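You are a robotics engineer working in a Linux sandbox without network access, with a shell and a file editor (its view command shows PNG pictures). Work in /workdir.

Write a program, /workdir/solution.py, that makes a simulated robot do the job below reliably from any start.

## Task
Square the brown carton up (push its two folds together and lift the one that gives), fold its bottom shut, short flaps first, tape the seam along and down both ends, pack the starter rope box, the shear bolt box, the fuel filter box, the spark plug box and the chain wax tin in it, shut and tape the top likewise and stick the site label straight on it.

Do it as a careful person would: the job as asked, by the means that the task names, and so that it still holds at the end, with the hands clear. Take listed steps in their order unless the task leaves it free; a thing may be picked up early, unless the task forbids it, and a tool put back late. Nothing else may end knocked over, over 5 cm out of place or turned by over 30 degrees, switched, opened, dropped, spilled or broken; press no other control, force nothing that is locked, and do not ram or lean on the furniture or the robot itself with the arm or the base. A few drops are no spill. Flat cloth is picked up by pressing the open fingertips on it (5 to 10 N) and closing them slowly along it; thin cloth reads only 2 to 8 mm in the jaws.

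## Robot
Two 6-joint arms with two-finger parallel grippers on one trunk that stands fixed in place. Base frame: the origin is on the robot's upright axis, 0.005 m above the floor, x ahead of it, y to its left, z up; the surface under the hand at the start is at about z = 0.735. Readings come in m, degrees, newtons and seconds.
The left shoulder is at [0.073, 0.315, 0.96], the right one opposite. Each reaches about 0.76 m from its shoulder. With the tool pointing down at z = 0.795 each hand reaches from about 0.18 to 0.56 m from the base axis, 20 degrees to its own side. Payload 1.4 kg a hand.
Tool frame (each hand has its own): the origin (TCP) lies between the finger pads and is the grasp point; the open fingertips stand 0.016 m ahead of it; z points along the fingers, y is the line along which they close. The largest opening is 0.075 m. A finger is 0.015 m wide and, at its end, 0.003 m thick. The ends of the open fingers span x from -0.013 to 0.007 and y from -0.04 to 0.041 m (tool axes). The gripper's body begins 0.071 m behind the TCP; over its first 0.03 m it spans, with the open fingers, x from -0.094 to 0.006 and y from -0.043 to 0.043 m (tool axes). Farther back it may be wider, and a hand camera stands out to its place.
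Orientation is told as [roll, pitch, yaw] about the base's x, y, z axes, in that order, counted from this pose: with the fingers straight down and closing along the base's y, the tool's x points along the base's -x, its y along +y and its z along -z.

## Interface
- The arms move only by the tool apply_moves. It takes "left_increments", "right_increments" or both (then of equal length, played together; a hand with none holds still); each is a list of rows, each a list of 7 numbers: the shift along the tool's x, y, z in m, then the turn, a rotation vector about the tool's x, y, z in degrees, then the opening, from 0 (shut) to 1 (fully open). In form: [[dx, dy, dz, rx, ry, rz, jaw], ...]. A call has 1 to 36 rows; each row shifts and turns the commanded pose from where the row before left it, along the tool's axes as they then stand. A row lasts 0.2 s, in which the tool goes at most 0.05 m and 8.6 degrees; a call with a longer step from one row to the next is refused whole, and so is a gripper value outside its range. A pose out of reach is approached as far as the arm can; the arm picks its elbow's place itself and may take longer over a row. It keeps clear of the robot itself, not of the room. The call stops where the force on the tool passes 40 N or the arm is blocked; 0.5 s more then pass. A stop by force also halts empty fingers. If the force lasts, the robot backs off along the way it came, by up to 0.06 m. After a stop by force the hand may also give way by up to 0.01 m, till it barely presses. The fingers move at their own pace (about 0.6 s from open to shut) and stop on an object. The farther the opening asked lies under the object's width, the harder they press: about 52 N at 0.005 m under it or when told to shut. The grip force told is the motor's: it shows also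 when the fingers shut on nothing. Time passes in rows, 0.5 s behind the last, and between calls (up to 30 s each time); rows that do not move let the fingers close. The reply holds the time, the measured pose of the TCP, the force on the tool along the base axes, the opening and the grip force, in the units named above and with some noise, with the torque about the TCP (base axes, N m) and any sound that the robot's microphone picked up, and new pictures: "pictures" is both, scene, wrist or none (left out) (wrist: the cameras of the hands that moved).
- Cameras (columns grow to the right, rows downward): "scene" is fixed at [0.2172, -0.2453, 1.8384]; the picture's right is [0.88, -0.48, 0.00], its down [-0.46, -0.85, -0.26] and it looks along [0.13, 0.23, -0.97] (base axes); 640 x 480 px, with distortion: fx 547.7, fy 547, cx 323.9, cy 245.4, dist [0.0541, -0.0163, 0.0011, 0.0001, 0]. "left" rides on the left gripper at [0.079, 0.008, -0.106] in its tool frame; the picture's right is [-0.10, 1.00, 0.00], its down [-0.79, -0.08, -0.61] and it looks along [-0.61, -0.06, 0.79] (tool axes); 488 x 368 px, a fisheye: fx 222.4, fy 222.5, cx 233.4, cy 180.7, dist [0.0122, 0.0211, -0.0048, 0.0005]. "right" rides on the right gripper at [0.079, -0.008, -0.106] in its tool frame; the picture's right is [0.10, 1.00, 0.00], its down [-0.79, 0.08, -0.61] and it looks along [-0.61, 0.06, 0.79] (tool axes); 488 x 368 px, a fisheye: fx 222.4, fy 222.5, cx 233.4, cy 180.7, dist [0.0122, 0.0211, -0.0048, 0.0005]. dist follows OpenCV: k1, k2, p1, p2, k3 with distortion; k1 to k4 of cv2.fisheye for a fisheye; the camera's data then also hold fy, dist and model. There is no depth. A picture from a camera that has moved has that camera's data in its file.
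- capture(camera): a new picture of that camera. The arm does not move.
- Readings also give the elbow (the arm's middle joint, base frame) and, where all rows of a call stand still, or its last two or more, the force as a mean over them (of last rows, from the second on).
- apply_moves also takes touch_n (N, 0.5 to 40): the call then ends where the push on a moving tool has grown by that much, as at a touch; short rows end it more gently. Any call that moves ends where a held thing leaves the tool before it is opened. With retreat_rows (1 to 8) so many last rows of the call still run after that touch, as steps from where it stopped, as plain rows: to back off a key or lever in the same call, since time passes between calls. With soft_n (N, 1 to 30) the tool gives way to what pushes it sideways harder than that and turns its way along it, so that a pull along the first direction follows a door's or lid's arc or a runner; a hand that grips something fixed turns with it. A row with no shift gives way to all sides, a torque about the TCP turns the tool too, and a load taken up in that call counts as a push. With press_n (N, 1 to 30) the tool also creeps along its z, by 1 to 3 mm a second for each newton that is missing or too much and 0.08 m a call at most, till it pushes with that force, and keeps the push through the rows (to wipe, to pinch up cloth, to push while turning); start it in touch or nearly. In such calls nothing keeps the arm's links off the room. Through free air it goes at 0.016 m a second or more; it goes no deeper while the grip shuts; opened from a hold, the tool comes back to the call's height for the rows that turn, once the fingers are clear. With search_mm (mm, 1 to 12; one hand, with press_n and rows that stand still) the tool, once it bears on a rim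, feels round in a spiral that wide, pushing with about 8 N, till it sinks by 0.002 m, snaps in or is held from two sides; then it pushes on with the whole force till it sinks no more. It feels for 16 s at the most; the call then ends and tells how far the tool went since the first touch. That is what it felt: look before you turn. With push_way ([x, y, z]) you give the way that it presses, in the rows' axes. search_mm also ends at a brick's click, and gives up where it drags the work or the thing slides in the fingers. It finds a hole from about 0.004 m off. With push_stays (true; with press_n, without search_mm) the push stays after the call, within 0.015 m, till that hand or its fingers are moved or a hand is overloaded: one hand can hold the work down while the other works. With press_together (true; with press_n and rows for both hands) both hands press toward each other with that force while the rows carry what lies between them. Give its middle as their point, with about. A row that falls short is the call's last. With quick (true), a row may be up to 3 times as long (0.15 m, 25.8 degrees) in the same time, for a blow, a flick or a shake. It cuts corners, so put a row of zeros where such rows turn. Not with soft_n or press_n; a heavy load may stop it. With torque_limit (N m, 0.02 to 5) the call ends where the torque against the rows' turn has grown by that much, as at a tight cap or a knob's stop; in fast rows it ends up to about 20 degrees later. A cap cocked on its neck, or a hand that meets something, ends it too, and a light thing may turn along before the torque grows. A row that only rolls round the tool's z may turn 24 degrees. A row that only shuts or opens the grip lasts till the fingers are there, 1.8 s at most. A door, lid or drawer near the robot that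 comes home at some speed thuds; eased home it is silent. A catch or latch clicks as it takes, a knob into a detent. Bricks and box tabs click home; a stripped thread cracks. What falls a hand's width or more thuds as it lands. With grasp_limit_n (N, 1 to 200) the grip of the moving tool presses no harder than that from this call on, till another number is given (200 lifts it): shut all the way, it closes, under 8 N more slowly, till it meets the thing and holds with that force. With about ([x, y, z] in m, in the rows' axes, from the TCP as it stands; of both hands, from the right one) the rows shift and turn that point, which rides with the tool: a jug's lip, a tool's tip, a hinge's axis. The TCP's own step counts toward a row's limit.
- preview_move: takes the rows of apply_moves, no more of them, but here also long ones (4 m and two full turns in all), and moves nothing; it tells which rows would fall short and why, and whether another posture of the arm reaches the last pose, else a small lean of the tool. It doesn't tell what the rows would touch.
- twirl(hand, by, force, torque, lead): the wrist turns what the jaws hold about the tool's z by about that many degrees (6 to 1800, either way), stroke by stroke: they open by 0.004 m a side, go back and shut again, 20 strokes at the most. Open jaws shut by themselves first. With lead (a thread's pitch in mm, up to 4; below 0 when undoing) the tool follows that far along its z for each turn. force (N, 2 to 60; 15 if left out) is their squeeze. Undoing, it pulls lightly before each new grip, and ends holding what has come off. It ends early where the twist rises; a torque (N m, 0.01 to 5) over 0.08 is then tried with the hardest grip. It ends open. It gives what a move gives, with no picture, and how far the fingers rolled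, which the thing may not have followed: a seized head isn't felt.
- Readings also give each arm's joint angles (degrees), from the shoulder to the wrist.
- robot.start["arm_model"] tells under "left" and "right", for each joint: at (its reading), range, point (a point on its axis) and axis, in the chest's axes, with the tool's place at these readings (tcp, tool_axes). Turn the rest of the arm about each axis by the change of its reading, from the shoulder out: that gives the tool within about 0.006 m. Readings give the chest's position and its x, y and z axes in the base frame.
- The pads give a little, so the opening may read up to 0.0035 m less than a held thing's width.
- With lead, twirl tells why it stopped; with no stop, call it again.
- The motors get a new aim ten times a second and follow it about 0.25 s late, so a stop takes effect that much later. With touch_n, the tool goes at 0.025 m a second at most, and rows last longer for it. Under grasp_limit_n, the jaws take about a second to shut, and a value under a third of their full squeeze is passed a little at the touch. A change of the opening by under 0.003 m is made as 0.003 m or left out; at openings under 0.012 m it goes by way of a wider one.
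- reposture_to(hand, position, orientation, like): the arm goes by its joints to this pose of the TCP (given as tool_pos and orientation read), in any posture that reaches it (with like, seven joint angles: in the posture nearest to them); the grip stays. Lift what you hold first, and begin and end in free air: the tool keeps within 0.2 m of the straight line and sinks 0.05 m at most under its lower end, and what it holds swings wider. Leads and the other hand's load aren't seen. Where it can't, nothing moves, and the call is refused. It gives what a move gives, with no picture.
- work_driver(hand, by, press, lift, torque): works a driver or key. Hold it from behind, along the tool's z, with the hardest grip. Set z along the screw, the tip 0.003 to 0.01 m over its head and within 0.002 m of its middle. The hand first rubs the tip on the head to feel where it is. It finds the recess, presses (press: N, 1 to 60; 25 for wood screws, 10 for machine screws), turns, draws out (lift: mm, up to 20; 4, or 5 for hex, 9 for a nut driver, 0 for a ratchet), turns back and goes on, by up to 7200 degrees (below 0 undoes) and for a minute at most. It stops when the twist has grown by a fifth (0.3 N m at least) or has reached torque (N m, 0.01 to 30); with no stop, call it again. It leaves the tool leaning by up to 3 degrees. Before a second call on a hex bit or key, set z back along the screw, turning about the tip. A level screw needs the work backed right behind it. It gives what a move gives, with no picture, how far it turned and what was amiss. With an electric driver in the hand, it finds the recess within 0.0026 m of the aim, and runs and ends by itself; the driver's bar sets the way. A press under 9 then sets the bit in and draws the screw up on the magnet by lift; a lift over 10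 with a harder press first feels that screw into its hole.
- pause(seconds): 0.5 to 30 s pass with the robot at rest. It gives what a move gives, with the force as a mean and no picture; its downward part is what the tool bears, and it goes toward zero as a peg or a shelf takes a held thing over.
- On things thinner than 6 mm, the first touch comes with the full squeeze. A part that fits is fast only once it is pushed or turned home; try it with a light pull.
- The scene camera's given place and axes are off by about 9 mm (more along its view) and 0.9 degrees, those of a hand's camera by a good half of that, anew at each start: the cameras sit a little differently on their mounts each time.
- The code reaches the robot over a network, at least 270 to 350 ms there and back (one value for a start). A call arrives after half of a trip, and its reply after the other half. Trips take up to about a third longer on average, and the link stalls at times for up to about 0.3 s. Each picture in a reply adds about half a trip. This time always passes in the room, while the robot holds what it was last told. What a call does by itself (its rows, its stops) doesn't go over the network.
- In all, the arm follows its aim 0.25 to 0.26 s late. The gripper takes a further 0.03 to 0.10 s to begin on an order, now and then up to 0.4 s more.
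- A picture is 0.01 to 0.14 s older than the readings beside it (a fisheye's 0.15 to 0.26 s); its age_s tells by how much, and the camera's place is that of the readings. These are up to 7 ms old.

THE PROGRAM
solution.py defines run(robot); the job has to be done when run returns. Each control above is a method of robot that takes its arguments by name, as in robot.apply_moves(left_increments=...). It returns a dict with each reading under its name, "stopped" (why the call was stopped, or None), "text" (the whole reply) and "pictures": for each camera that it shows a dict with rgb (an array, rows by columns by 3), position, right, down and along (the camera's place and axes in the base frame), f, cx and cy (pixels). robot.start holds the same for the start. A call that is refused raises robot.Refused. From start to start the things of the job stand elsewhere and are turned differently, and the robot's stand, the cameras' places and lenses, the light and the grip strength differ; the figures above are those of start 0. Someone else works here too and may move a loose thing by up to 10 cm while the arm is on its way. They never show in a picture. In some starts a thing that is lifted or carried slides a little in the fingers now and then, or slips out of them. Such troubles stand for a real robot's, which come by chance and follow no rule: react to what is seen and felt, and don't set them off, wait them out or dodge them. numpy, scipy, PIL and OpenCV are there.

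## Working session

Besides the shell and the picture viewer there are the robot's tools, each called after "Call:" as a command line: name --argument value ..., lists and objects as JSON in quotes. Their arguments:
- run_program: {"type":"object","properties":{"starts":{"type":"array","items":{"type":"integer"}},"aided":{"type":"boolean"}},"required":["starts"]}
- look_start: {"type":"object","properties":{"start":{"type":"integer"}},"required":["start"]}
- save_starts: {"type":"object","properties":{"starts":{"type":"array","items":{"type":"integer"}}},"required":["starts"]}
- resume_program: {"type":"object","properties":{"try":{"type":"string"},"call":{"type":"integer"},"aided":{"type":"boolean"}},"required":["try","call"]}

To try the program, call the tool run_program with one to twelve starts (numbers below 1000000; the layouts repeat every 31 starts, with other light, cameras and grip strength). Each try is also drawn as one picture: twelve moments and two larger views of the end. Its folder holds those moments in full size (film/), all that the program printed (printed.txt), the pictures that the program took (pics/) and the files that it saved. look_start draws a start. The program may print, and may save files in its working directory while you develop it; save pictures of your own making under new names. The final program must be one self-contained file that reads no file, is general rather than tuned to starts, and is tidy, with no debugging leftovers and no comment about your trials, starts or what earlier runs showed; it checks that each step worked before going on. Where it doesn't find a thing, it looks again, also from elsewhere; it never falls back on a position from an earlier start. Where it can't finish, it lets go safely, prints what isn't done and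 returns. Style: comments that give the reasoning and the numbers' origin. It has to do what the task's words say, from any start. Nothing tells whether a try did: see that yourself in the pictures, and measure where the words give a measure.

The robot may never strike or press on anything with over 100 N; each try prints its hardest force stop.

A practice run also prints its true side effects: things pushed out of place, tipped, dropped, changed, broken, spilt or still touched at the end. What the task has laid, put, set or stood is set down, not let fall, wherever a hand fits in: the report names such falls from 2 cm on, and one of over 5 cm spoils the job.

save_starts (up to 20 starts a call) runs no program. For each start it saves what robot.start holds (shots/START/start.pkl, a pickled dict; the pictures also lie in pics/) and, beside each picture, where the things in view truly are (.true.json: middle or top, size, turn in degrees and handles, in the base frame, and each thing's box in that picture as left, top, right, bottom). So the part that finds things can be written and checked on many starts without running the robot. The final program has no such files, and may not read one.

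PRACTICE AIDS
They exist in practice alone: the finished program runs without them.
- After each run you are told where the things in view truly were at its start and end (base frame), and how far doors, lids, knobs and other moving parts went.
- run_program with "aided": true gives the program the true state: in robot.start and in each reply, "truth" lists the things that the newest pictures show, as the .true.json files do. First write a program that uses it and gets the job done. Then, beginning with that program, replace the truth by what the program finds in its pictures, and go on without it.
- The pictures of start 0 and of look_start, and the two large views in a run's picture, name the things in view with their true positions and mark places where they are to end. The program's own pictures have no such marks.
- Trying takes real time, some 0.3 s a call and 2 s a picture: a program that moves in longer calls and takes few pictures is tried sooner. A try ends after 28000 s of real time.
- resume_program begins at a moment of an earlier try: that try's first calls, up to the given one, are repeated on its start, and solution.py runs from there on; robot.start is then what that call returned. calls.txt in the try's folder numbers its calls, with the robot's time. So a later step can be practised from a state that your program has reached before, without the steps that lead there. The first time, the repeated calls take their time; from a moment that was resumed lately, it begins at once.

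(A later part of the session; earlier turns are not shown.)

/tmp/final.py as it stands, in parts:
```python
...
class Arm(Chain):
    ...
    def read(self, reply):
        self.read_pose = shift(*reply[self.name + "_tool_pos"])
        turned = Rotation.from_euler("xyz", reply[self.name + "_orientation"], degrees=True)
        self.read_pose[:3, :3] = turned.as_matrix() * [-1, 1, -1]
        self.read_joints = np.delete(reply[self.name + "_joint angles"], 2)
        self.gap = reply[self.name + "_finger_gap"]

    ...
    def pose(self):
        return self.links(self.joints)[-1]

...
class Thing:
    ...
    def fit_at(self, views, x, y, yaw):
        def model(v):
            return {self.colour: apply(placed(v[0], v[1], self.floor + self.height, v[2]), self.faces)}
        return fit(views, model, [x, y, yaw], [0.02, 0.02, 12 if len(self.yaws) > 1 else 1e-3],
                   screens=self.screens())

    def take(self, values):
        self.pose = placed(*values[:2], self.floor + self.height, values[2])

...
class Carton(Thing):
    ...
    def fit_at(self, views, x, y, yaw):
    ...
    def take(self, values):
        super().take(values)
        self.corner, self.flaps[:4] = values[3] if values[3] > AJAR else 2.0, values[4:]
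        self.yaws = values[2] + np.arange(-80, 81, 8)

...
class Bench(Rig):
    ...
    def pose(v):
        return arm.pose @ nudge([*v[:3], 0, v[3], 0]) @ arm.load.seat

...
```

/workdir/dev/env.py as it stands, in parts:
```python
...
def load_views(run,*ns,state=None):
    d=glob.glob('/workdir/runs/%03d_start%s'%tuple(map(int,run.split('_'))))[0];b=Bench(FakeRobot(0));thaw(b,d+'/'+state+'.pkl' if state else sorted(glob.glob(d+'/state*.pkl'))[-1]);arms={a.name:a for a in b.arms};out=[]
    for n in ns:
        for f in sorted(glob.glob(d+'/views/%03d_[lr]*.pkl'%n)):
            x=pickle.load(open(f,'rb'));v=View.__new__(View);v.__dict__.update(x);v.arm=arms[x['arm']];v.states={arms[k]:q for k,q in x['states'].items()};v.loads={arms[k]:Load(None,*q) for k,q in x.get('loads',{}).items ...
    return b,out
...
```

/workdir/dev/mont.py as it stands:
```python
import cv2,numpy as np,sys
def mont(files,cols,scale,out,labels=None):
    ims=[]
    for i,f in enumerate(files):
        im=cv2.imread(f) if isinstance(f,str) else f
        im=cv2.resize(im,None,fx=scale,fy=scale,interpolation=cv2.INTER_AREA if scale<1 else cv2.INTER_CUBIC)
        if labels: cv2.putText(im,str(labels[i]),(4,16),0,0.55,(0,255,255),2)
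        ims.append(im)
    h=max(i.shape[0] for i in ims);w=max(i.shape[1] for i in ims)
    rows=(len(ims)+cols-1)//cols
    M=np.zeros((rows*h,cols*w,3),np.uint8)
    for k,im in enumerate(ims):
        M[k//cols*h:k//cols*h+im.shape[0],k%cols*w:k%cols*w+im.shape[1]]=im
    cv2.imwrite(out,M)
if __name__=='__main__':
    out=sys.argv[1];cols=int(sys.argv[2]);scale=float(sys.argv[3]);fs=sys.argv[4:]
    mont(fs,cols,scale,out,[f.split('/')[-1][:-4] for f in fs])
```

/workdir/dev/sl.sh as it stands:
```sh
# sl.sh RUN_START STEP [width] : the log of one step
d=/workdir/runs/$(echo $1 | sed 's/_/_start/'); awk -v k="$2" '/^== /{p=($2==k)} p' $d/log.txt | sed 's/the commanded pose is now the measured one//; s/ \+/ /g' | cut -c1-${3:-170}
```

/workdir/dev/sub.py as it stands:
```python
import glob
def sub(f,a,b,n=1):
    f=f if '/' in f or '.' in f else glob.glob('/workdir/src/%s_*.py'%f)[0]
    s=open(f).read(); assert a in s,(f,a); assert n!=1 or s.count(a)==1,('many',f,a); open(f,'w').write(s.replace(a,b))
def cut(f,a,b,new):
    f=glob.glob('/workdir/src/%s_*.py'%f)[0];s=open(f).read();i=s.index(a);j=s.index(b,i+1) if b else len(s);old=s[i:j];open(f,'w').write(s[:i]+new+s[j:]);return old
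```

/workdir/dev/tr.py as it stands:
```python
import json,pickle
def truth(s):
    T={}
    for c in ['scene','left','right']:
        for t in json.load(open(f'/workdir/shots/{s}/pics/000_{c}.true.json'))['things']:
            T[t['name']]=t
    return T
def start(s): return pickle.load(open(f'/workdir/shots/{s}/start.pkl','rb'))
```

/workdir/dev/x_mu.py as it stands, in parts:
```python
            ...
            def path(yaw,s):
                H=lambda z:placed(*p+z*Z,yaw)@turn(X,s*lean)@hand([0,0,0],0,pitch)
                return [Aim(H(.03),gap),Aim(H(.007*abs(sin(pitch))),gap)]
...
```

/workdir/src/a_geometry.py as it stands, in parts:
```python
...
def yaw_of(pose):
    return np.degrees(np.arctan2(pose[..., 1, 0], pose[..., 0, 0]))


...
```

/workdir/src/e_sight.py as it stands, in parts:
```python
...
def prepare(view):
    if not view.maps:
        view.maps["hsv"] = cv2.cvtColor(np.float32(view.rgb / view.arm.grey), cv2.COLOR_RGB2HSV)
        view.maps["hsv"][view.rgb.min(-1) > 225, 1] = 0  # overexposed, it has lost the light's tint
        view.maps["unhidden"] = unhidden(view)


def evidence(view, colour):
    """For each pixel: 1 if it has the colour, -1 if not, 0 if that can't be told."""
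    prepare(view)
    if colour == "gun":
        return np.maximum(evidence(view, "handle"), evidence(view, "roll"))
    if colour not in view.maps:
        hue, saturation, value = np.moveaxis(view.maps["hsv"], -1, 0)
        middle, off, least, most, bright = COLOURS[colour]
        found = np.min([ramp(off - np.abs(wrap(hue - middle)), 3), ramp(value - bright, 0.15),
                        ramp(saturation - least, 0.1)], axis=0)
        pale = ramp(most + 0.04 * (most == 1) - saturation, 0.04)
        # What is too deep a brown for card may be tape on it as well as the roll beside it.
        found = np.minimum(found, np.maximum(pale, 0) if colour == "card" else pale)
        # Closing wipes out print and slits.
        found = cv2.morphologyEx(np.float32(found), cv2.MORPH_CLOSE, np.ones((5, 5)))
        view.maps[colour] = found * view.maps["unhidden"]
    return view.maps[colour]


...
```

```bash
cd /workdir; cat src/g_bench.py
```

```text
# ---------------------------------------------------------------- looking and finding ways

# Paths, grasps and places are offered as (cost, option) pairs. A cost is a mere preference, told as
# the clearance in metres that is worth giving up to avoid that option.
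AMPLE = 0.015  # more clearance than this is no better: a hand gets within about 5 mm of its aim
Choice = namedtuple("Choice", "score room option")


def clearance(arm, path, blocks):
    frames = arm.links(arm.joints_for(np.array([aim.pose for aim in path]))[0])
    return distance_to(blocks, arm_balls(frames, arm.gap, arm.load)).min()


def room(arm, path, blocks, load=None):
    """The least clearance along a path of aims; a degree from a joint's stop counts as 1.5 mm.
    Only the fingers and what they hold may touch the table."""
    q, margin = arm.joints_for(np.array([aim.pose for aim in path]))
    if margin.min() < 0:
        return -1.0
    frames = arm.links(q)
    gap = max(arm.gap if aim.gap is None else aim.gap for aim in path)
    spare = min(0.0015 * margin.min(), (body_balls(frames) @ [0, 0, 1, -1]).min() + 0.005,
                distance_to(blocks, arm_balls(frames, gap, load or arm.load)).min())
    # For a push the hand is sent farther than it gets, and the robot refuses that near its chest.
    sent = [at + GIVE * arm.torques(links, apply(aim.pose, aim.at), aim.force)
            for at, links, aim in zip(q, frames, path) if spare > 0 and norm(aim.force) > 6]
    return min(spare, distance_to(CHEST, body_balls(arm.links(sent))).min()) if sent else spare


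def rate(options, room_for):
    """Of (cost, option) pairs, the one with the most room beyond its cost."""
    chosen = Choice(-1.0, -1.0, None)
    for cost, option in sorted(options, key=lambda pair: pair[0]):
        if AMPLE - cost <= chosen.score:
            break
        spare = min(room_for(option), AMPLE)
        if spare > 0 and spare - cost > chosen.score:
            chosen = Choice(spare - cost, spare, option)
    return chosen


def needed(option, what):
    if option is None:
        raise Failed(f"there is no room to {what}")
    return option


def choose(options, room_for, what):
    return needed(rate(options, room_for).option, what)


def best_path(arm, options, blocks, load=None):
    return rate(options, lambda path: room(arm, path, blocks, load)).option


def best_room(arm, options, blocks, load=None):
    return rate(options, lambda path: room(arm, path, blocks, load)).room


def choose_path(arm, options, blocks, what):
    return needed(best_path(arm, options, blocks), what)


def swept_by(arm, path, load=None):
    return [each for aim in path for each in
            arm_blocks(arm.links(arm.joints_for(aim.pose)[0]), aim.gap or 0, load or arm.load)]


def carried(change, path):
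    """A path that has gone along with a thing's change of pose."""
    return [aim._replace(pose=change @ aim.pose, force=change[:3, :3] @ aim.force) for aim in path]


class Bench(Rig):
    """The robot at its table, with all that lies on it."""

    def __init__(self, robot):
        super().__init__(robot)
        self.table = None
        self.leaflet = Thing("leaflet", "white", LEAFLET_SHEET, LEAFLET_BOXES, range(-30, 31, 10))
        self.carton = Carton()
        self.gun = Gun()
        self.label = Thing("label", "white", LABEL_SHEET, FEEDER_BOXES, range(-60, 61, 10),
                           FEEDER_HEIGHT)
        self.label_place = None  # on the carton's top, once it is laid
        self.goods = [Good(name, *looks) for name, looks in GOODS.items()]
        self.things = [self.leaflet, self.carton, self.gun, self.label, *self.goods]
        self.loose = [*self.goods, self.gun]
        for thing in self.things:  # the leaflet stands behind them all
            thing.neighbours = [other for other in self.things[1:] if other is not thing]
        self.dice = np.random.default_rng(0)

    def obstacles(self, *but):
        return CHEST + [each for thing in self.things if thing not in but for each in thing.blocks()]

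    def fixtures(self):
        """What has to stay where it is."""
        return self.obstacles(self.carton, *self.loose)

    def other(self, arm):
        return self.arms[arm is self.left]

    def other_arm(self, arm, aim=None):
        """The other arm, where it is or at an aim, with the distance that the robot keeps from it."""
        return [(at, half + 0.015) for at, half in swept_by(self.other(arm), [aim or self.other(arm).aim])]

    def on_table(self, points):
        """How far points are inside the table's rim."""
        inside = np.asarray(points)[..., :2] - self.table[:2, 3]
        return (TABLE_HALF - np.abs(inside @ self.table[:2, :2])).min(-1)

    def route(self, arm, goal, blocks, berth=0.03):
        """Joint angles that lead to an aim round the blocks: the shortest way through poses
        scattered above the straight one, of which only as many legs are checked as need be."""
        gap = max(arm.gap, goal.gap or 0)
        ends = np.array([arm.aim.pose, goal.pose])
        q = arm.joints_for(ends)[0]
        near = q[0] + (q[1] - q[0]) * self.dice.uniform(-0.1, 1.1, (300, 1)) + self.dice.normal(0, 12, (300, 6))
        near[:, 1:3] -= self.dice.uniform(0, 30, (300, 2))  # shoulder and elbow raise the hand
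        near = np.vstack([near, *(q - lift * np.eye(6)[1] for lift in (10, 20, 30))])
        nodes, margin = arm.joints_for(np.vstack([*(shift(z=z) @ ends for z in (0.04, 0.08, 0.14, 0.2)),
                                                  arm.links(near)[:, -1]]))
        nodes = np.vstack([q, nodes[margin > 6]])

        def free_space(joints):
            table = block(-2, 2, -2, 2, -1, 0)
            return distance_to([*blocks, table], arm_balls(arm.links(joints), gap, arm.load))

        # A swing gives things a wide berth, except near its ends where they are closer.
        spare = free_space(q)

        def clear(joints):
            least = np.minimum(spare - 0.003 + berth / 60 * norm(joints[:, None] - q), berth).min(1)
            return free_space(joints) >= least

        nodes = nodes[clear(nodes)]
        cost, checked = norm((nodes[:, None] - nodes) * SWEEP) + 10, set()
        while len(checked) < 300:
            before, chain = dijkstra(cost, indices=0, return_predecessors=True)[1], [1]
            while chain[0] > 0:
                chain.insert(0, before[chain[0]])
            if chain[0] < 0:
                break
            legs = [leg for leg in zip(chain, chain[1:]) if leg not in checked]
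            if not legs:
                return nodes[chain[1:]]
            a, b = legs[0]
            checked.add((a, b))
            if not clear(np.linspace(nodes[a], nodes[b], int(cost[a, b] / 4))).all():
                cost[a, b] = cost[b, a] = np.inf
        if berth > 0.01:
            return self.route(arm, goal, blocks, berth / 2)
        raise Failed(f"the {arm.name} arm finds no free way")

    def travel(self, goals):
        """Take arms through free air to their aims: together if they stay apart, else in turn."""
        for arm, goal in goals.items():
            if goal.gap is not None:
                if arm.load.thing:
                    raise Failed(f"the {arm.name} hand is not free")
                arm.aim = arm.aim._replace(gap=goal.gap)
        if len(goals) == 2:
            ways = eased({arm: self.route(arm, goals[arm], self.obstacles()) for arm in goals})
            left, right = (arm.links(ways[arm]) for arm in self.arms)
            if all(distance_to(arm_blocks(a, OPENING, self.left.load),
                               arm_balls(b, OPENING, self.right.load)) > 0.04
                   for a, b in zip(left, right)):
                self.swing(ways)
                return
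        for arm in sorted(goals, key=lambda arm: -room(arm, [goals[arm]], self.other_arm(arm))):
            self.swing(eased({arm: self.route(arm, goals[arm], self.obstacles() + self.other_arm(arm))}))

    def withdraw(self):
        """Take hands that touch something back into free air; off a flap they draw back lengthwise."""
        for arm in self.arms:
            ways = [((back + up + 2 * out) / 100,
                     [Aim(shift(0, out * arm.side, up) @ arm.pose @ shift(z=-back) @ turn(Y, -pitch))])
                    for back, up, pitch in ((0, 0, 0), (0, 0.06, 0), (0.06, 0, 0), (0.05, 0.04, 0),
                                            (0.05, 0.1, 10), (0.05, 0.15, 20)) for out in (0, 0.05)]
            on_flap = not arm.load.blocks and arm.gap > arm.aim.gap + 0.0015
            path = (best_path(arm, ways[4 * on_flap:], self.obstacles() + self.other_arm(arm))
                    or best_path(arm, ways[2 + 2 * on_flap:], CHEST) or ways[0][1])
            with contextlib.suppress(Failed):  # then it stays as far as it has got
                if on_flap:
                    self.move({arm: [Aim(arm.pose, max(arm.gap, 0.03))]}, rest=2)
                self.move({arm: path}, speed=0.06)

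    def free_arms(self):
        return [arm for arm in self.arms if not arm.load.blocks]

    def viewpoint(self, arm, point, distance, blocks, aside=0.0):
        """A pose from which a hand's camera, on its own side of a point, looks down at it."""
        way = np.degrees(np.arctan2(*(point - arm.shoulder[:3, 3])[1::-1])) - arm.side * (15 + aside)
        options = []
        for yaw, pitch, further in itertools.product(range(-40, 41, 20), (-10, 5, 20, 35, 50),
                                                     (1, 0.8, 1.2, 1.5)):
            # The middle of what the fingers leave of the picture is 20 degrees off their line.
            pose = (hand(point, way + yaw, pitch) @ turn(Y, -20) @ shift(z=-distance * further)
                    @ turn(Y, 20) @ shift(*FINGERTIP - arm.mount[:3, 3]))
            options.append(((abs(yaw) + abs(pitch - 25)) / 4000 + abs(further - 1) / 50, Aim(pose)))
        return rate(options, lambda aim: room(arm, [aim], blocks) - 0.015).option

    def views_of(self, point, arms, distance=0.36, aside=0.0):
        goals = {}
        for arm in arms:
            # An arm that stays, or whose pose is chosen already, is in the way of this one.
            beside = self.other_arm(arm, *goals.values()) if goals or len(arms) == 1 else []
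            goals[arm] = self.viewpoint(arm, point, distance, self.obstacles() + beside, aside) or arm.aim
        self.travel(goals)
        return self.look(arms)

    def approach(self, paths, watched=False):
        """Bring hands to the start of their paths. An idle arm that is in the way or is to watch
        goes first, if it can to where it sees the carton."""
        for arm, path in paths.items():
            idle, swept = self.other(arm), swept_by(arm, path)
            if idle not in paths and (watched or clearance(idle, [idle.aim], swept) < 0.05):
                blocks = self.obstacles() + self.other_arm(idle) + [(at, half + 0.05) for at, half in swept]
                aims = (self.viewpoint(idle, point, 0.36, blocks, 15)
                        for point in np.linspace(self.carton.body[:3, 3], [0.5, 0.45 * idle.side, 0], 4))
                self.travel({idle: next(filter(None, aims), idle.aim)})
        self.travel({arm: path[0] for arm, path in paths.items()})

    def free_for(self, thing):
        """The cells of the ground plan on which to look for a thing: the gun and the leaflet have
        the colours of several others."""
        cells = np.dstack([GROUND, np.zeros(GROUND.shape) + 0.01])[:, :, None]
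        alike = [each for other in (self.gun, self.leaflet) if other is not thing
                 for each in other.blocks()]
        borne = distance_to(self.label.blocks(), cells) < 0.02 if thing.floor else self.on_table(GROUND) > -0.03
        return borne & (distance_to(alike, cells) > 0)

    def seen_in(self, thing, views):
        """Whether the views show a thing, where it was or elsewhere; its pose is then set."""
        return (thing.pose is not None and thing.refit(views)
                or thing.accept(thing.best_fit(views, self.free_for(thing))))

    def find(self, thing, views=()):
        """Locate a thing in the views at hand; failing that, look at it, and then all round."""
        if views and self.seen_in(thing, views):
            return
        self.withdraw()
        arms = self.free_arms()
        if thing.pose is not None:
            middle = apply(thing.pose, thing.faces.mean((0, 1)))
            nearest = min(arms, key=lambda arm: norm(arm.shoulder[:3, 3] - middle))
            for distance, aside in ((0.38, 0), (0.45, -25)):
                views = self.views_of(middle, arms if thing is self.carton else [nearest], distance, aside)
                if self.seen_in(thing, views):
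                    return
        views = []
        for arm in arms:
            for x, y in ((0.45, 0.05), (0.6, 0.3), (0.55, 0.55), (0.35, 0.45)):
                views += self.views_of(np.array([x, y * arm.side, 0]), [arm], 0.4, -15)
        if not self.seen_in(thing, views):
            raise Failed(f"the {thing.name} is nowhere to be seen")

    def reach_for(self, thing, plan):
        """Bring hands to the start of the paths that plan() gives, and return these paths as they
        have to run for where the thing is seen from there: it may have been moved meanwhile."""
        for _ in range(4):
            paths, before = plan(), thing.pose
            self.approach(paths, thing is self.carton)
            views = self.look(self.arms if thing is self.carton else list(paths))
            in_sight = thing.refit(views)
            if not in_sight:
                self.find(thing, views)
            if about_the_same(before, thing.pose):
                paths = {arm: carried(thing.pose @ inv(before), path) for arm, path in paths.items()}
                if not in_sight:
                    self.approach(paths)
                return paths
            if norm(change_of(before, thing.pose)[:3]) > 0.03:
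                break
        raise Failed(f"the {thing.name} is not where the hands expect it")

    def reach_for_carton(self, options, what, arms=None):
        """The same at the carton, for each hand by the best of its options(arm)."""
        return self.reach_for(self.carton, lambda: {
            arm: choose_path(arm, options(arm), self.obstacles(self.carton), what) for arm in arms or self.arms})

    def recognise(self, *states):
        """Look at the carton afresh, and tell which of some likenesses it has: the first, if in doubt."""
        carton = self.carton
        carton.become(states[0])
        views = self.views_of(carton.body[:3, 3], self.free_arms())
        fits = [state.best_fit(views, self.free_for(carton)) for state in states]
        best = np.argmax([found.match - 0.02 * k for k, found in enumerate(fits)])
        LOG('  became', *[found.match for found in fits])
        carton.become(states[best])
        if fits[best].match > 0.45:
            carton.take(fits[best].values)
        self.find(carton, views)
        return best

    def survey(self):
        """Look all round, calibrate arms and cameras, and find the table and all that is on it."""
        views = []
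        for q in SURVEY:
            self.swing(eased({arm: [q] for arm in self.arms}), gap=0)
            views += self.look()
        points = calibrate(views, self.arms)
        for arm in self.arms:
            arm.grey = balance([view for view in views if view.arm is arm])
        _, x, y, yaw = likely_places(from_above(views, "table", 0), TABLE_TOP, range(-24, 25, 3))[0]
        top = fit(views, lambda v: {"table": apply(nudge(v), TABLE_TOP)}, [x, y, 0, 0, 0, yaw],
                  [0.05, 0.05, 0.01, 1, 1, 3], FROM_AFAR)
        if top.match < 0.4:
            raise Failed("the table's rim is not to be seen")
        self.table = placed(*top.values[:2], 0, top.values[5])
        for arm in self.arms:
            arm.shoulder = self.table @ inv(nudge(top.values)) @ arm.shoulder
            arm.aim = arm.aim._replace(pose=arm.pose)
        for view in views:
            view.place()
        # Nothing on the table but the leaflet is higher than the feeder.
        high = points[(self.on_table(points) > 0) & (np.abs(points[:, 2] - 0.18) < 0.09)]
        self.leaflet.pose = placed(*np.median(high, axis=0)[:2], 0, yaw) @ shift(-0.09, -0.02)
        for _ in range(3):
            self.leaflet.take(self.leaflet.fit_at(views, *self.leaflet.pose[:2, 3],
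                                                  yaw_of(self.leaflet.pose)).values)
        for thing in [thing for thing in self.things[1:] if not self.seen_in(thing, views)]:
            self.find(thing)
        for thing in self.loose:
            thing.arm = self.left if (inv(self.table) @ thing.pose)[1, 3] > 0 else self.right
        self.gun.arm = self.right
```

```bash
cd /workdir; cp -r src /tmp/src_bak24; cat > dev/ex.py <<'E'
# match of all things in the survey views of some runs
exec(open('/workdir/dev/env.py').read())
for run in sys.argv[1:]:
    d=glob.glob('/workdir/runs/%03d_start%s'%tuple(map(int,run.split('_'))))[0]
    b,V=load_views(run,*range(2,19,2),state='state01' if os.path.exists(d+'/state01.pkl') else 'fail')
    if run=='152_180':
        b.gun.take([.494,-.34,7]);b.goods[3].take([.345,.254,114]);b.goods[4].take([.381,-.487,0])
    t0=time.time();s=run
    for t in b.things:
        f=t.fit_at(V,*t.pose[:2,3],yaw_of(t.pose));s+=' %s %.2f(%d,%d)'%(t.name.split()[-2 if 'box' in t.name else -1][:4],f.match,*((f.values[:2]-t.pose[:2,3])*1e3))
    print(s,'%.1fs'%(time.time()-t0),flush=True)
E
python3 dev/ex.py 152_180 151_168 151_173 147_138 149_153 152_185 151_163 > /tmp/o1.txt; cat /tmp/o1.txt
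cat > /tmp/e.py <<'E'
exec(open('/workdir/dev/sub.py').read())
sub('e','''        view.maps["hsv"] = cv2.cvtColor(np.float32(view.rgb / view.arm.grey), cv2.COLOR_RGB2HSV)
        view.maps["hsv"][view.rgb.min(-1) > 225, 1] = 0  # overexposed, it has lost the light's tint
''','''        balanced = np.float32(view.rgb / view.arm.grey)
        # Overexposed, white loses the light's tint, and a warm colour some of its red: such pixels
        # count for any colour that they may have had.
        glaring = view.rgb.min(-1) > max(225, view.arm.grey.min() + 15)
        balanced[glaring] = 1.6
        warm = (view.rgb[..., 0] > 250) & (balanced[..., 2] < 0.88 * balanced[..., 0])
        view.maps["hsv"] = np.array([
            cv2.cvtColor(balanced * (1 + np.float32(lost * warm[..., None] * X)), cv2.COLOR_RGB2HSV)
            for lost in ((0, 0.15, 0.35) if warm.sum() > 100 else (0,))])
''')
sub('e','''np.maximum(pale, 0) if colour == "card" else pale)''','''np.maximum(pale, 0) if colour == "card" else pale).max(0)''')
E
python3 /tmp/e.py; python3 dev/ex.py 152_180 151_168 151_173 147_138 149_153 152_185 151_163
```

```text
152_180 leaf 0.22(-5,1) cart 0.63(0,0) gun 0.55(3,1) labe 0.65(0,0) rope 0.76(0,0) bolt 0.77(0,0) filt 0.74(0,0) plug 0.51(0,0) tin 0.47(0,0) 1.4s
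151_168 leaf 0.19(3,0) cart 0.96(0,0) gun 0.69(0,0) labe 0.78(0,0) rope 0.67(0,0) bolt 0.79(0,0) filt 0.88(0,0) plug 0.68(0,0) tin 0.98(0,0) 1.3s
151_173 leaf 0.88(0,0) cart 0.95(0,0) gun 0.72(0,0) labe 0.88(0,0) rope 0.98(0,0) bolt 0.92(0,0) filt 0.80(0,0) plug 0.94(0,0) tin 0.99(0,0) 1.4s
147_138 leaf 0.82(0,0) cart 0.95(0,0) gun 0.78(0,0) labe 0.91(0,0) rope 0.88(0,0) bolt 0.99(0,0) filt 0.95(0,0) plug 0.78(0,0) tin 0.88(0,0) 1.4s
149_153 leaf 0.64(0,0) cart 0.97(0,0) gun 0.73(0,0) labe 0.92(0,0) rope 0.61(0,0) bolt 0.76(0,0) filt 0.89(0,0) plug 0.80(0,0) tin 0.98(0,0) 1.3s
152_185 leaf 0.83(0,0) cart 0.98(0,0) gun 0.77(0,0) labe 0.85(0,0) rope 0.97(0,0) bolt 0.97(0,0) filt 0.91(0,0) plug 0.97(0,0) tin 0.97(0,0) 1.3s
151_163 leaf 0.81(0,0) cart 0.95(0,0) gun 0.74(0,0) labe 0.92(0,0) rope 0.95(0,0) bolt 0.90(0,0) filt 0.94(0,0) plug 0.78(0,0) tin 0.89(0,0) 1.3s
152_180 leaf 0.51(-5,2) cart 0.96(0,0) gun 0.60(3,1) labe 0.89(0,0) rope 0.76(0,0) bolt 0.86(0,0) filt 0.74(0,0) plug 0.80(0,0) tin 0.91(0,0) 2.3s
151_168 leaf 0.36(6,0) cart 0.96(0,0) gun 0.76(0,0) labe 0.86(0,0) rope 0.67(0,0) bolt 0.80(0,0) filt 0.88(0,0) plug 0.69(0,0) tin 0.98(0,0) 2.1s
151_173 leaf 0.88(0,0) cart 0.95(0,0) gun 0.76(0,0) labe 0.88(0,0) rope 0.98(0,0) bolt 0.93(0,0) filt 0.80(0,0) plug 0.94(0,0) tin 0.99(0,0) 1.8s
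147_138 leaf 0.82(0,0) cart 0.95(0,0) gun 0.80(0,0) labe 0.91(0,0) rope 0.88(0,0) bolt 0.99(0,0) filt 0.95(0,0) plug 0.78(0,0) tin 0.97(0,0) 2.0s
149_153 leaf 0.64(0,0) cart 0.97(0,0) gun 0.75(0,0) labe 0.92(0,0) rope 0.61(0,0) bolt 0.79(0,0) filt 0.89(0,0) plug 0.83(0,0) tin 0.98(0,0) 1.7s
152_185 leaf 0.83(0,0) cart 0.98(0,0) gun 0.83(0,0) labe 0.85(0,0) rope 0.97(0,0) bolt 0.97(0,0) filt 0.91(0,0) plug 0.97(0,0) tin 0.99(0,0) 1.8s
151_163 leaf 0.81(0,0) cart 0.95(0,0) gun 0.74(0,0) labe 0.92(0,0) rope 0.95(0,0) bolt 0.90(0,0) filt 0.94(0,0) plug 0.78(0,0) tin 0.89(0,0) 1.4s
```

```bash
cd /workdir; sh dev/sl.sh 152_177 17 260 | tail -32; cat src/n_label.py; grep -h "tab #" runs/152_*/log.txt | cut -c1-150
```

```text
== 17 lay the label on #308 t=1074 cpu=112
 spot [ 0.453 -0.013] 14 0.009793 here
 fit #310 label [0.464 0.354] [10] m0.90 223 d[0 1 0] 
 fit #312 label [0.464 0.353] [10] m0.91 156 d[ 0 -1 0] 
 fit #313 label [0.464 0.354] [10] m0.90 380 d[0 1 0] 
 peel |l e[ 3 -2 3] 1d F[1 0 2] g7
 peel |l e[ 4 -2 5] 1d F[-1 -1 0] g0
 peel |l e[ 1 -1 -1] 0d F[1 1 0] g0
 peel |l e[-2 0 -2] 0d F[ 2 0 -3] g0
 peel |l e[0 0 1] 1d F[ 1 -1 -2] g0
 label grip [0] 0.008855
 fit #322 carton [ 0.452 -0.014] [-164 89 90 90 90 90] m0.83 731 d[-1 -1 1] bbf=90 btf=90 ftf=90 lbf=89 ltf=95 lw=90 brown=[0.44, 0.061] 15
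 fit #325 carton [ 0.456 -0.015] [-165 89 90 90 90 90] m0.88 1098 d[4 0 0] bbf=90 btf=90 fbf=90 ftf=90 lbf=89 ltf=95 lw=90 brown=[0.44, 0.061] 15
 !! #328 {'right hand out of reach, approached as far as the arm can': 'row 9 (row 9: the arm would meet the other arm; short by 0.008 m and 2.0 degrees)'} |l e[0 1 0] 1d F[0 0 0] g0 |r e[ 1 2 -54] 0d F[5 0 7] g18
 FAILED #329 reposture_to was refused: it found no way there; nothing moved
 FAILED #330 a move ended early (out of reach)
 !! #331 {'left hand out of reach, approached as far as the arm can': 'row 1 (row 1: the arm would meet the other arm; short by 0.004 m and 0.0 degrees)'} |l e[-2 -2 -2] 1d F[0 0 0] g11 |r e[0 0 0] 0d F[0 0 1] g18
 FAILED #333 a move ended early (out of reach)
 !! #334 {'left hand out of reach, approached as far as the arm can': 'row 1 (row 1: the arm would meet the other arm; short by 0.007 m and 1.0 degrees)'} |l e[1 1 0] 0d F[0 2 0] g11 |r e[0 0 0] 0d F[-2 0 0] g18
 FAILED #336 a move ended early (out of reach)


# ---------------------------------------------------------------- the label

# The label is pinched by its faces, at the end that stands out of the feeder. The fingers dip by a
# little more than their wedge, so that they can bring that end down on the carton; the rest of the
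# label then hangs at HANG degrees. The hand may be turned in the label's plane and lie on either side.
PINCH, DIP, HANG = -0.043, 30, 43
LABEL_GRIPS = [(abs(yaw) / 6000, turn(Y, DIP) @ hand(0 * Z, yaw - roll, 0, roll))
               for yaw in (15, 0, -15, -30, -45, -60) for roll in (90, -90)]
# The leaflet shows it in the middle of a long flap; out of reach, another place on the top will do.
LABEL_PLACES = [(np.hypot(x, y) / 8, shift(x, 0.03 - y, CARD))
                for x in (0, 0.04, -0.04, 0.02, -0.02) for y in (0, 0.03)]


def peeling_path(label, grip):
    """The fingers rise as they shut, since they bend the label's end up."""
    return [Aim(label.pose @ shift(PINCH + x, 0, z - 0.003) @ grip, gap) for x, z, gap in (
        (-0.04, 0.03, 0.03), (-0.03, 0, 0.03), (0, 0, 0.03), *[(0.003, 0.007, 0)] * 2,
        (-0.03, 0.005, 0), (-0.04, 0.03, 0), (-0.04, 0.11, 0))]


def laying_path(place, grip):
    """The label's far end lands first and the rest is swung down about it; the fingers draw out."""
    def at(angle, gap=0.0, x=0.0, y=0.0, z=0.0):
        return Aim(place @ shift(LABEL_HALF[0] + x, y, z) @ turn(Y, angle) @ shift(PINCH - LABEL_HALF[0])
                   @ turn(Y, -angle) @ grip, gap)
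    return [at(HANG, z=0.05), *(at(angle) for angle in (HANG, 30, 17, 5)),
            *[at(5, 0.012, z=0.004)] * 3, at(5, 0.012, -0.032, 0, 0.006), at(5, 0.012, -0.032, 0.1, 0.03)]


def dabbing_paths(place, spots):
    """Two fingertips press on each of some spots."""
    for yaw, pitch in itertools.product((80, 65, 95, 50), (30, 40, 50)):
        def at(x, y, z, force=0):
            return pressing(place, [x, y, z], yaw, pitch, force, 0.019)
        yield abs(yaw - 80) / 5000 + (pitch - 30) / 5000, [
            at(*spots[0], 0.05),
            *(at(*spot, *how) for spot in spots for how in ((0.012, 0), (0, 0), (0, 6), (0, 6), (0, 0), (0.012, 0))),
            at(*spots[-1], 0.05)]


def label_grips(bench, blocks):
    return [(cost + AMPLE - min(spare, AMPLE), grip) for cost, grip in LABEL_GRIPS
            for spare in [room(bench.left, peeling_path(bench.label, grip), blocks, Load())] if spare > 0]


def label_needs(bench, height, places=LABEL_PLACES[:1]):
    grips = label_grips(bench, bench.obstacles(bench.label, bench.carton, *bench.loose))
    return [Need(bench.left, [(cost + extra, laying_path(shift(z=height) @ place, grip))
                              for cost, grip in grips for extra, place in places]),
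            Need(bench.right, list(dabbing_paths(shift(z=height), [(0.08, 0.05)])))]


def lay_label(bench):
    """The right hand holds the label's middle down while the left one comes off its glue."""
    left, right = bench.arms
    carton, label = bench.carton, bench.label

    def best_hold(place, grip):
        blocks, lay = bench.obstacles(carton), laying_path(ahead(carton.top) @ place, grip)
        spare, beside = room(left, lay, blocks, Load()), swept_by(left, lay[4:5], Load())
        return rate(dabbing_paths(ahead(carton.top) @ place, [(0.038, 0), (0.002, 0)]), lambda path: min(
            spare, room(right, path, blocks), 3 * room(right, path[:9], beside)) if spare > 0 else spare)

    def best_place(grip):
        return rate(LABEL_PLACES, lambda place: best_hold(place, grip).room)

    if bench.label_place is not None:
        return
    if not left.load.blocks:
        bench.loose = []  # the gun is back in its place
        bring(bench, LENGTHWISE, label_needs(bench, carton.top[2, 3], LABEL_PLACES[:6:2]))
        grip = choose(label_grips(bench, bench.obstacles(label)), lambda grip: best_place(grip).room, "take the label")
        from_afar = bench.views_of(label.pose[:3, 3], [left], 0.28)
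        bench.find(label, from_afar)
        bench.reach_for(label, lambda: {left: peeling_path(label, grip)})
        label.refit(from_afar + bench.look([left]))  # from here alone it is seen almost edge on
        path = peeling_path(label, grip)
        bench.move({left: path[:3]}, speed=0.05)
        for aim in path[3:]:
            with contextlib.suppress(Failed):  # once a finger is on its glue, there is no way back
                bench.move({left: [aim]}, speed=0.04, grasp_limit_n=20)
            LOG('  peel', STATE(bench, [left]))
        if coloured(bench.look([left]), "white", apply(label.pose, sheet(0, 0.05, -0.03, 0.03))) > 0.5:
            raise Failed("the label is still on the feeder")
        hanging = [block(0, 0.1, -0.04, 0.04, -0.01, 0.01, inv(grip) @ turn(Y, HANG))]
        left.load = Load(seat=inv(grip), blocks=hanging, balls=balls_on(hanging))
        LOG('  label grip', [k for k, (_, each) in enumerate(LABEL_GRIPS) if each is grip], best_place(grip)[1])
    grip = inv(left.load.seat)
    place = needed(best_place(grip).option, "lay the label")
    hold = carried(inv(ahead(carton.top)), best_hold(place, grip).option)
    bench.find(carton, bench.views_of(carton.top[:3, 3], [right], 0.33, 15))
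    lay = bench.reach_for(carton, lambda: {left: laying_path(ahead(carton.top) @ place, grip)})[left]
    hold = carried(ahead(carton.top), hold)
    bench.move({left: lay[:5]}, speed=0.05)
    left.load, bench.label_place = Load(), place
    try:
        bench.travel({right: hold[0]})
        bench.move({right: hold[:11]}, speed=0.05)
    finally:
        bench.move({left: lay[5:]}, speed=0.04)
    bench.move({right: hold[11:]}, speed=0.05)


def see_label(bench):
    """Find the label on the carton's top; returns how far it is askew."""
    carton = bench.carton
    views = bench.views_of(carton.top[:3, 3], bench.arms, 0.33)
    bench.find(carton, views)
    found = fit(views, lambda v: {"white": apply(ahead(carton.top) @ bench.label_place @ placed(*v), LABEL_SHEET)},
                [0, 0, 0, 0], [0.02, 0.02, 0.005, 10], FROM_AFAR)
    LOG('  label', found[:3], G.truth.get('site label', {}).get('yaw'), TRUE()[-28:])
    if found.match < 0.4:
        raise Failed("the label is not to be seen on the carton")
    bench.label_place = bench.label_place @ placed(*found.values * [1, 1, 0, 1])
    return abs(yaw_of(bench.label_place))


def press_label(bench):
    see_label(bench)
    spots = list(itertools.product((-0.038, 0, 0.038), (0, -0.024, 0.024)))
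    bench.move(bench.reach_for_carton(lambda arm: dabbing_paths(ahead(bench.carton.top) @ bench.label_place, spots),
                                      "press the label on", [bench.right]), speed=0.05)
    if (askew := see_label(bench)) > 5:
        print(f"The label is {askew:.0f} degrees askew.")
  tab #131 [71 69]
  tab #133 [60 55]
  tab #298 [83 73]
  tab #300 [72 68]
  tab #125 [65 70]
  tab #127 [49 48]
  tab #297 [75 73]
  tab #299 [68 67]
  tab #126 [59 57]
  tab #128 [47 52]
  tab #308 [74 68]
  tab #310 [65 66]
  tab #124 [74 71]
  tab #126 [65 58]
  tab #302 [78]
  tab #304 [74 68]
  tab #138 [66 65]
  tab #140 [85 73]
  tab #342 [68 66]
  tab #344 [72 73]
  tab #144 [71 63]
  tab #146 [87 76]
  tab #331 [76 67]
  tab #333 [78 75]
  tab #134 [67 59]
  tab #136 [85 72]
  tab #306 [65 50]
  tab #308 [62 57]
  tab #158 [67 60]
  tab #160 [89 78]
  tab #342 [65 56]
  tab #344 [70 64]
  tab #138 [76]
  tab #140 [78 73]
  tab #306 [79 72]
  tab #308 [79 76]
  tab #128 [67 70]
  tab #130 [96 82]
  tab #298 [78 81]
  tab #300 [61 55]
  tab #135 [73 72]
  tab #137 [68 64]
  tab #303 [76 72]
  tab #305 [71 70]
```

```bash
cd /workdir; sh dev/sl.sh 152_177 18 260 | tail -22; sed -n '326,338p' runs/152_start177/calls.txt | cut -c1-200; cat src/b_motion.py; sed -n 1,50p src/h_carrying.py
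```

```text
== 18 press it down #337 t=1145 cpu=116
 fit #340 carton [ 0.453 -0.012] [-166 89 90 90 90 90] m0.66 1467 d[-3 3 -1] bbf=90 btf=90 fbf=90 ftf=90 lbf=89 ltf=95 lw=90 brown=[0.44, 0.061] 15
 label (array([-0.001, 0.002, -0.006, 1.818]), np.float64(1.0), np.float64(411.22032935515574)) -74 lw=90 brown=[0.44, 0.061] 15
 fit #343 carton [ 0.452 -0.011] [-165 88 90 90 90 90] m0.73 923 d[-1 0 1] bbf=90 btf=90 fbf=90 ftf=90 lbf=89 ltf=95 lw=90 brown=[0.44, 0.061] 15
 fit #349 carton [ 0.453 -0.013] [-165 88 90 90 90 90] m0.66 1494 d[ 0 -1 -1] bbf=90 btf=90 fbf=90 ftf=90 lbf=89 ltf=95 lw=90 brown=[0.44, 0.061] 15
 label (array([ 0. , 0. , -0.006, -0.875]), np.float64(1.0), np.float64(410.13244549711004)) -74 lw=90 brown=[0.44, 0.061] 15
326 1126.0 s apply_moves
327 1132.5 s apply_moves
328 1135.3 s apply_moves
329 1136.8 s reposture_to
330 1137.9 s apply_moves
331 1139.1 s reposture_to
332 1140.1 s reposture_to
333 1141.2 s apply_moves
334 1142.2 s reposture_to
335 1143.3 s reposture_to
336 1145.3 s apply_moves
337 1155.0 s apply_moves
338 1159.8 s apply_moves


# ---------------------------------------------------------------- moving the arms

# The joints give like springs (degrees per N m, from 80 and 10 N m per radian), and friction makes
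# them trail their command by TRAIL. Unseen by the motors, the links bend by a further 7 % of that
# give and the gears have a little play. All this is fed forward, so that a hand gets to where it
# is sent and pushes there with the force that is asked.
GIVE = np.degrees(1 / np.array([80, 80, 80, 10, 10, 10]))
TRAIL = np.array([0.2, 0.68, 0.6, 0.46, 0.41, 0.37])
BEND, PLAY = 0.07 * GIVE, 0.12
SWEEP = np.array([1.7, 1.7, 1.4, 1, 1, 1])  # how far a degree of each joint moves the hand
NO_FORCE = np.zeros(3)
FINGERTIP = TIP * Z

# Where a hand is to go: the tool's pose, the jaws' gap (None keeps it), the force that it is to
# exert there and the point of the tool frame that exerts it.
Aim = namedtuple("Aim", "pose gap force at", defaults=(None, NO_FORCE, FINGERTIP))
# What a hand carries: its weight, and its centre of mass, pose and shape in the tool frame.
Load = namedtuple("Load", "thing weight centre seat blocks balls",
                  defaults=(None, 0.0, FINGERTIP, None, (), np.zeros((0, 4))))


class Arm(Chain):
    """One arm: what it was last told, what it reads, and how its readings are off."""

    def __init__(self, name, reply):
        super().__init__(SIDES[name], 0.74)  # good to a centimetre; the survey measures it
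        self.name = name
        self.zero_error = np.zeros(6)
        self.heading = np.zeros(6)  # the way each joint last went, from -1 to 1
        self.load = Load()
        self.read(reply)
        self.command, self.astray = self.read_pose, False  # astray: the command is only a guess
        self.mount = inv(self.read_pose) @ camera_pose(reply["pictures"][name])
        self.aim = Aim(self.links(self.read_joints)[-1], OPENING)
        self.grey = None  # the table's colour in this hand's camera
        self.motor_aim = self.read_joints

    def read(self, reply):
        self.read_pose = shift(*reply[self.name + "_tool_pos"])
        turned = Rotation.from_euler("xyz", reply[self.name + "_orientation"], degrees=True)
        self.read_pose[:3, :3] = turned.as_matrix() * [-1, 1, -1]
        self.read_joints = np.delete(reply[self.name + "_joint angles"], 2)
        self.gap = reply[self.name + "_finger_gap"]

    def strain(self, q, aim):
        """The joint torques from load and push, and the joints' unread bending with them."""
        frames = self.links(q)
        outer = (self.torques(frames, apply(frames[-1], aim.at), -aim.force)
                 + self.torques(frames, apply(frames[-1], self.load.centre), -self.load.weight * Z))
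        total = outer + self.own_weight(frames)
        # The play is taken up the way the torque goes; an unloaded link lags behind its motor.
        return outer, BEND * total + PLAY * np.tanh(total * GIVE * 9 - self.heading * 2)

    @property
    def joints(self):
        q = self.read_joints + self.zero_error
        return q + self.strain(q, self.aim)[1]

    @property
    def pose(self):
        return self.links(self.joints)[-1]

    @property
    def tip(self):
        return apply(self.pose, FINGERTIP)

    @property
    def miss(self):
        """How far the point that it works with is from its aim."""
        return apply(self.pose, self.aim.at) - apply(self.aim.pose, self.aim.at)

    def command_for(self, aim):
        """The pose, as the robot reads poses, to which it has to be sent to reach an aim."""
        q, margin = self.joints_for(aim.pose)
        if margin < -4:  # more than any zero error could make up for
            raise Failed(f"the {self.name} hand cannot reach that far")
        outer, bent = self.strain(q, aim)
        q = q - self.zero_error - GIVE * outer
        self.heading = np.clip(self.heading + (q - self.motor_aim) / 0.12, -1, 1)
        self.motor_aim = q
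        # The elbow is kept a little bent: stretched, it could go over to the other side.
        q = np.clip(q - bent + TRAIL * self.heading, JOINT_LOW + [1, 1, 18, 1, 1, 1], JOINT_HIGH - 1)
        return Chain(self.side).links(q)[-1]

    def increment(self, command, gap):
        row = [*change_of(self.command, command).tolist(), float(gap / OPENING)]
        self.command, self.aim = command, self.aim._replace(gap=gap)
        return row


def off(aim, way, force=NO_FORCE):
    """An aim moved some way; it pushes only if a force is given."""
    return Aim(shift(*way) @ aim.pose, aim.gap, force, aim.at)


def touching(frame, place, attitude, point=FINGERTIP, force=NO_FORCE, gap=0.0):
    """The aim that puts a point of the fingers at a place, all told in a frame."""
    return Aim(frame @ shift(*place - apply(attitude, point)) @ attitude, gap, frame[:3, :3] @ force,
               np.array(point))


def blend(a, b, share):
    """An aim part of the way from a to b; b's point of action goes along a straight line."""
    at = shift(*b.at)
    return Aim(between(a.pose @ at, b.pose @ at, share) @ inv(at), a.gap if b.gap is None else b.gap,
               a.force + (b.force - a.force) * share, b.at)


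def rows_needed(a, b, step, swing):
    change = change_of(a, b)
    return int(max(norm(change[:3]) / step, norm(change[3:]) / swing) + 0.999)


def in_step(paths, speed, rest):
    """Each arm's aims along its path, in rows of 0.2 s; a turn counts as a shift 0.2 m from its
    axis, and a force builds up by 2 N a row at most."""
    ways = {arm: [arm.aim] for arm in paths}
    for k in range(max(map(len, paths.values())) + rest):
        legs = [(ways[arm][-1], path[min(k, len(path) - 1)]) for arm, path in paths.items()]
        count = max(max(rows_needed(a.pose, b.pose, 0.2 * speed, np.degrees(speed)),
                        int(norm(b.force - a.force) / 2), 1) for a, b in legs)
        for way, (a, b) in zip(ways.values(), legs):
            way += [blend(a, b, (n + 1) / count) for n in range(count)]
    return {arm: way[1:] for arm, way in ways.items()}


def within_limits(rows):
    """Rows of (command, gap) for each arm, cut up where they pass the robot's 0.05 m or 8.6 degrees."""
    short, last = [], {arm: (arm.command, None) for arm in rows[0]}
    for row in rows:
        parts = max(1, *(rows_needed(last[arm][0], row[arm][0], 0.049, 8.5) for arm in row))
        short += [{arm: (between(last[arm][0], command, (n + 1) / parts), gap)
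                   for arm, (command, gap) in row.items()} for n in range(parts)]
        last = row
    return short


def eased(routes):
    """Joint angles, row by row, along lines from each arm's aim through its route: 9 degrees a row,
    with four rows to gather speed and as many to lose it, so that no load is shaken loose."""
    routes = {arm: np.array([arm.joints_for(arm.aim.pose)[0], *route]) for arm, route in routes.items()}
    along = {arm: np.r_[0, np.cumsum(norm(np.diff(route, axis=0) * SWEEP))]
             for arm, route in routes.items()}
    count = int(max(way[-1] for way in along.values()) / 9) + 4
    shares = np.cumsum(np.minimum(np.minimum(np.arange(count) + 1, count - np.arange(count)), 4))
    return {arm: np.transpose([np.interp(shares / shares[-1] * along[arm][-1], along[arm], column)
                               for column in route.T]) for arm, route in routes.items()}


class Rig:
    """The robot with both its arms."""

    def __init__(self, robot):
        self.robot = robot
        self.left, self.right = self.arms = [Arm(name, robot.start) for name in SIDES]

    def call(self, control, **arguments):
        try:
            reply = getattr(self.robot, control)(**arguments)
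        except self.robot.Refused as refusal:
            raise Failed(f"{control} was refused: {refusal}") from refusal
        for arm in self.arms:
            arm.read(reply)
        return reply

    def move(self, paths, speed=0.12, rest=0, **options):
        """Take arms through their lists of aims, in step with each other, and then stand still
        for some rows. Returns the last reply, with all that was heard on the way."""
        ways, heard = in_step(paths, speed, rest), ""
        rows = within_limits([{arm: (arm.command_for(aim), aim.gap) for arm, aim in zip(ways, aims)}
                              for aims in zip(*ways.values())])
        for first in range(0, len(rows), 36):  # the most that a call takes
            part = {arm.name + "_increments": [arm.increment(*row[arm]) for row in rows[first:first + 36]]
                    for arm in paths}
            reply = self.call("apply_moves", **part, **options)
            heard += str(reply.get("heard") or "")
            if reply["stopped"] or any("out of reach" in key for key in reply):
                self.lose_track(self.arms)
                raise Failed(f"a move ended early ({reply['stopped'] or 'out of reach'})")
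        for arm, way in ways.items():
            arm.aim = way[-1]
        return dict(reply, heard=heard)

    def lose_track(self, arms):
        """After a broken-off call both hands' commands are unknown; going to the pose as read sets
        one. Near the other arm the robot may refuse that."""
        for arm in arms:
            arm.command, arm.astray = arm.read_pose, True
            angles = Rotation.from_matrix(arm.command[:3, :3] * [-1, 1, -1]).as_euler("xyz", degrees=True)
            with contextlib.suppress(Failed):
                self.call("reposture_to", hand=arm.name, position=arm.command[:3, 3].tolist(),
                          orientation=angles.tolist())
                arm.astray = False
            arm.aim = Aim(arm.pose, arm.aim.gap)

    def shut(self, arm, grip):
        """Shut the jaws with some force; the reply may come while they still creep."""
        for _ in range(5):
            before = arm.gap
            self.move({arm: [arm.aim._replace(gap=0)]}, grasp_limit_n=grip)
            if before - arm.gap < 0.001:
                return

    def swing(self, ways, gap=None):
        """Take arms through joint angles, one set of them a row."""
        paths = {arm: [Aim(pose, gap) for pose in arm.links(way)[:, -1]] for arm, way in ways.items()}
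        self.lose_track([arm for arm in ways if arm.astray])
        self.move(paths, speed=0.5)
        if astray := [arm for arm in ways if arm.astray]:
            self.lose_track(astray)
            self.move({arm: paths[arm][-1:] for arm in astray})

    def look(self, arms=None):
        """New views from the hands' cameras. A picture is up to 0.26 s old and the arm trails by
        as much again, so the arms first stand still."""
        arms = arms or self.arms
        reply = self.move({arm: [arm.aim] for arm in arms}, pictures="wrist")
        return [View(reply["pictures"][arm.name], arm, self.arms) for arm in arms]


# ---------------------------------------------------------------- taking and putting down

def persist(step, bench, *arguments):
    """Do a step that starts from what it sees; try again if it fails."""
    for tries_left in range(5, -1, -1):
        try:
            return step(bench, *arguments)
        except Failed as trouble:
            recover(bench)
            if not tries_left:
                raise
            print(f"Once more, since {trouble}.")
        if tries_left == 3 and bench.carton.pose is not None:  # perhaps it is not where it is thought to be
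            with contextlib.suppress(Failed):
                bench.recognise(bench.carton)


def recover(bench):
    """Get both hands into free air, and look for what has slipped out of them."""
    lost = [release(arm) for arm in bench.arms if arm.load.thing and has_slipped(arm)]
    bench.withdraw()
    for arm in bench.arms:  # in case the trouble came from that
        arm.astray = arm.astray or norm(arm.miss) > 0.008
    for thing in lost:
        search(bench, thing, bench.look())


def search(bench, thing, views):
    """Find a thing that has fallen on the table or on the feeder. Only in the carton can it be hidden."""
    for floor in (0.0, FEEDER_HEIGHT):
        thing.floor = floor
        with contextlib.suppress(Failed):
            return bench.find(thing, views)
        if thing in bench.goods and bench.carton.holds(thing.pose):
            return print(f"The {thing.name} was last held over the carton, and is not to be seen outside it.")
    raise Failed(f"the {thing.name} has fallen out of sight")


def has_slipped(arm):
    """Whether the jaws have shut far more than the 3.5 mm by which the pads give."""
    return arm.gap < arm.load.thing.width - 0.012


def release(arm):
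    """Note that an arm's load now lies below where it was held."""
    thing, pose = arm.load.thing, arm.pose @ arm.load.seat
    thing.floor = 0.0
    thing.take([*pose[:2, 3], yaw_of(pose)])
```

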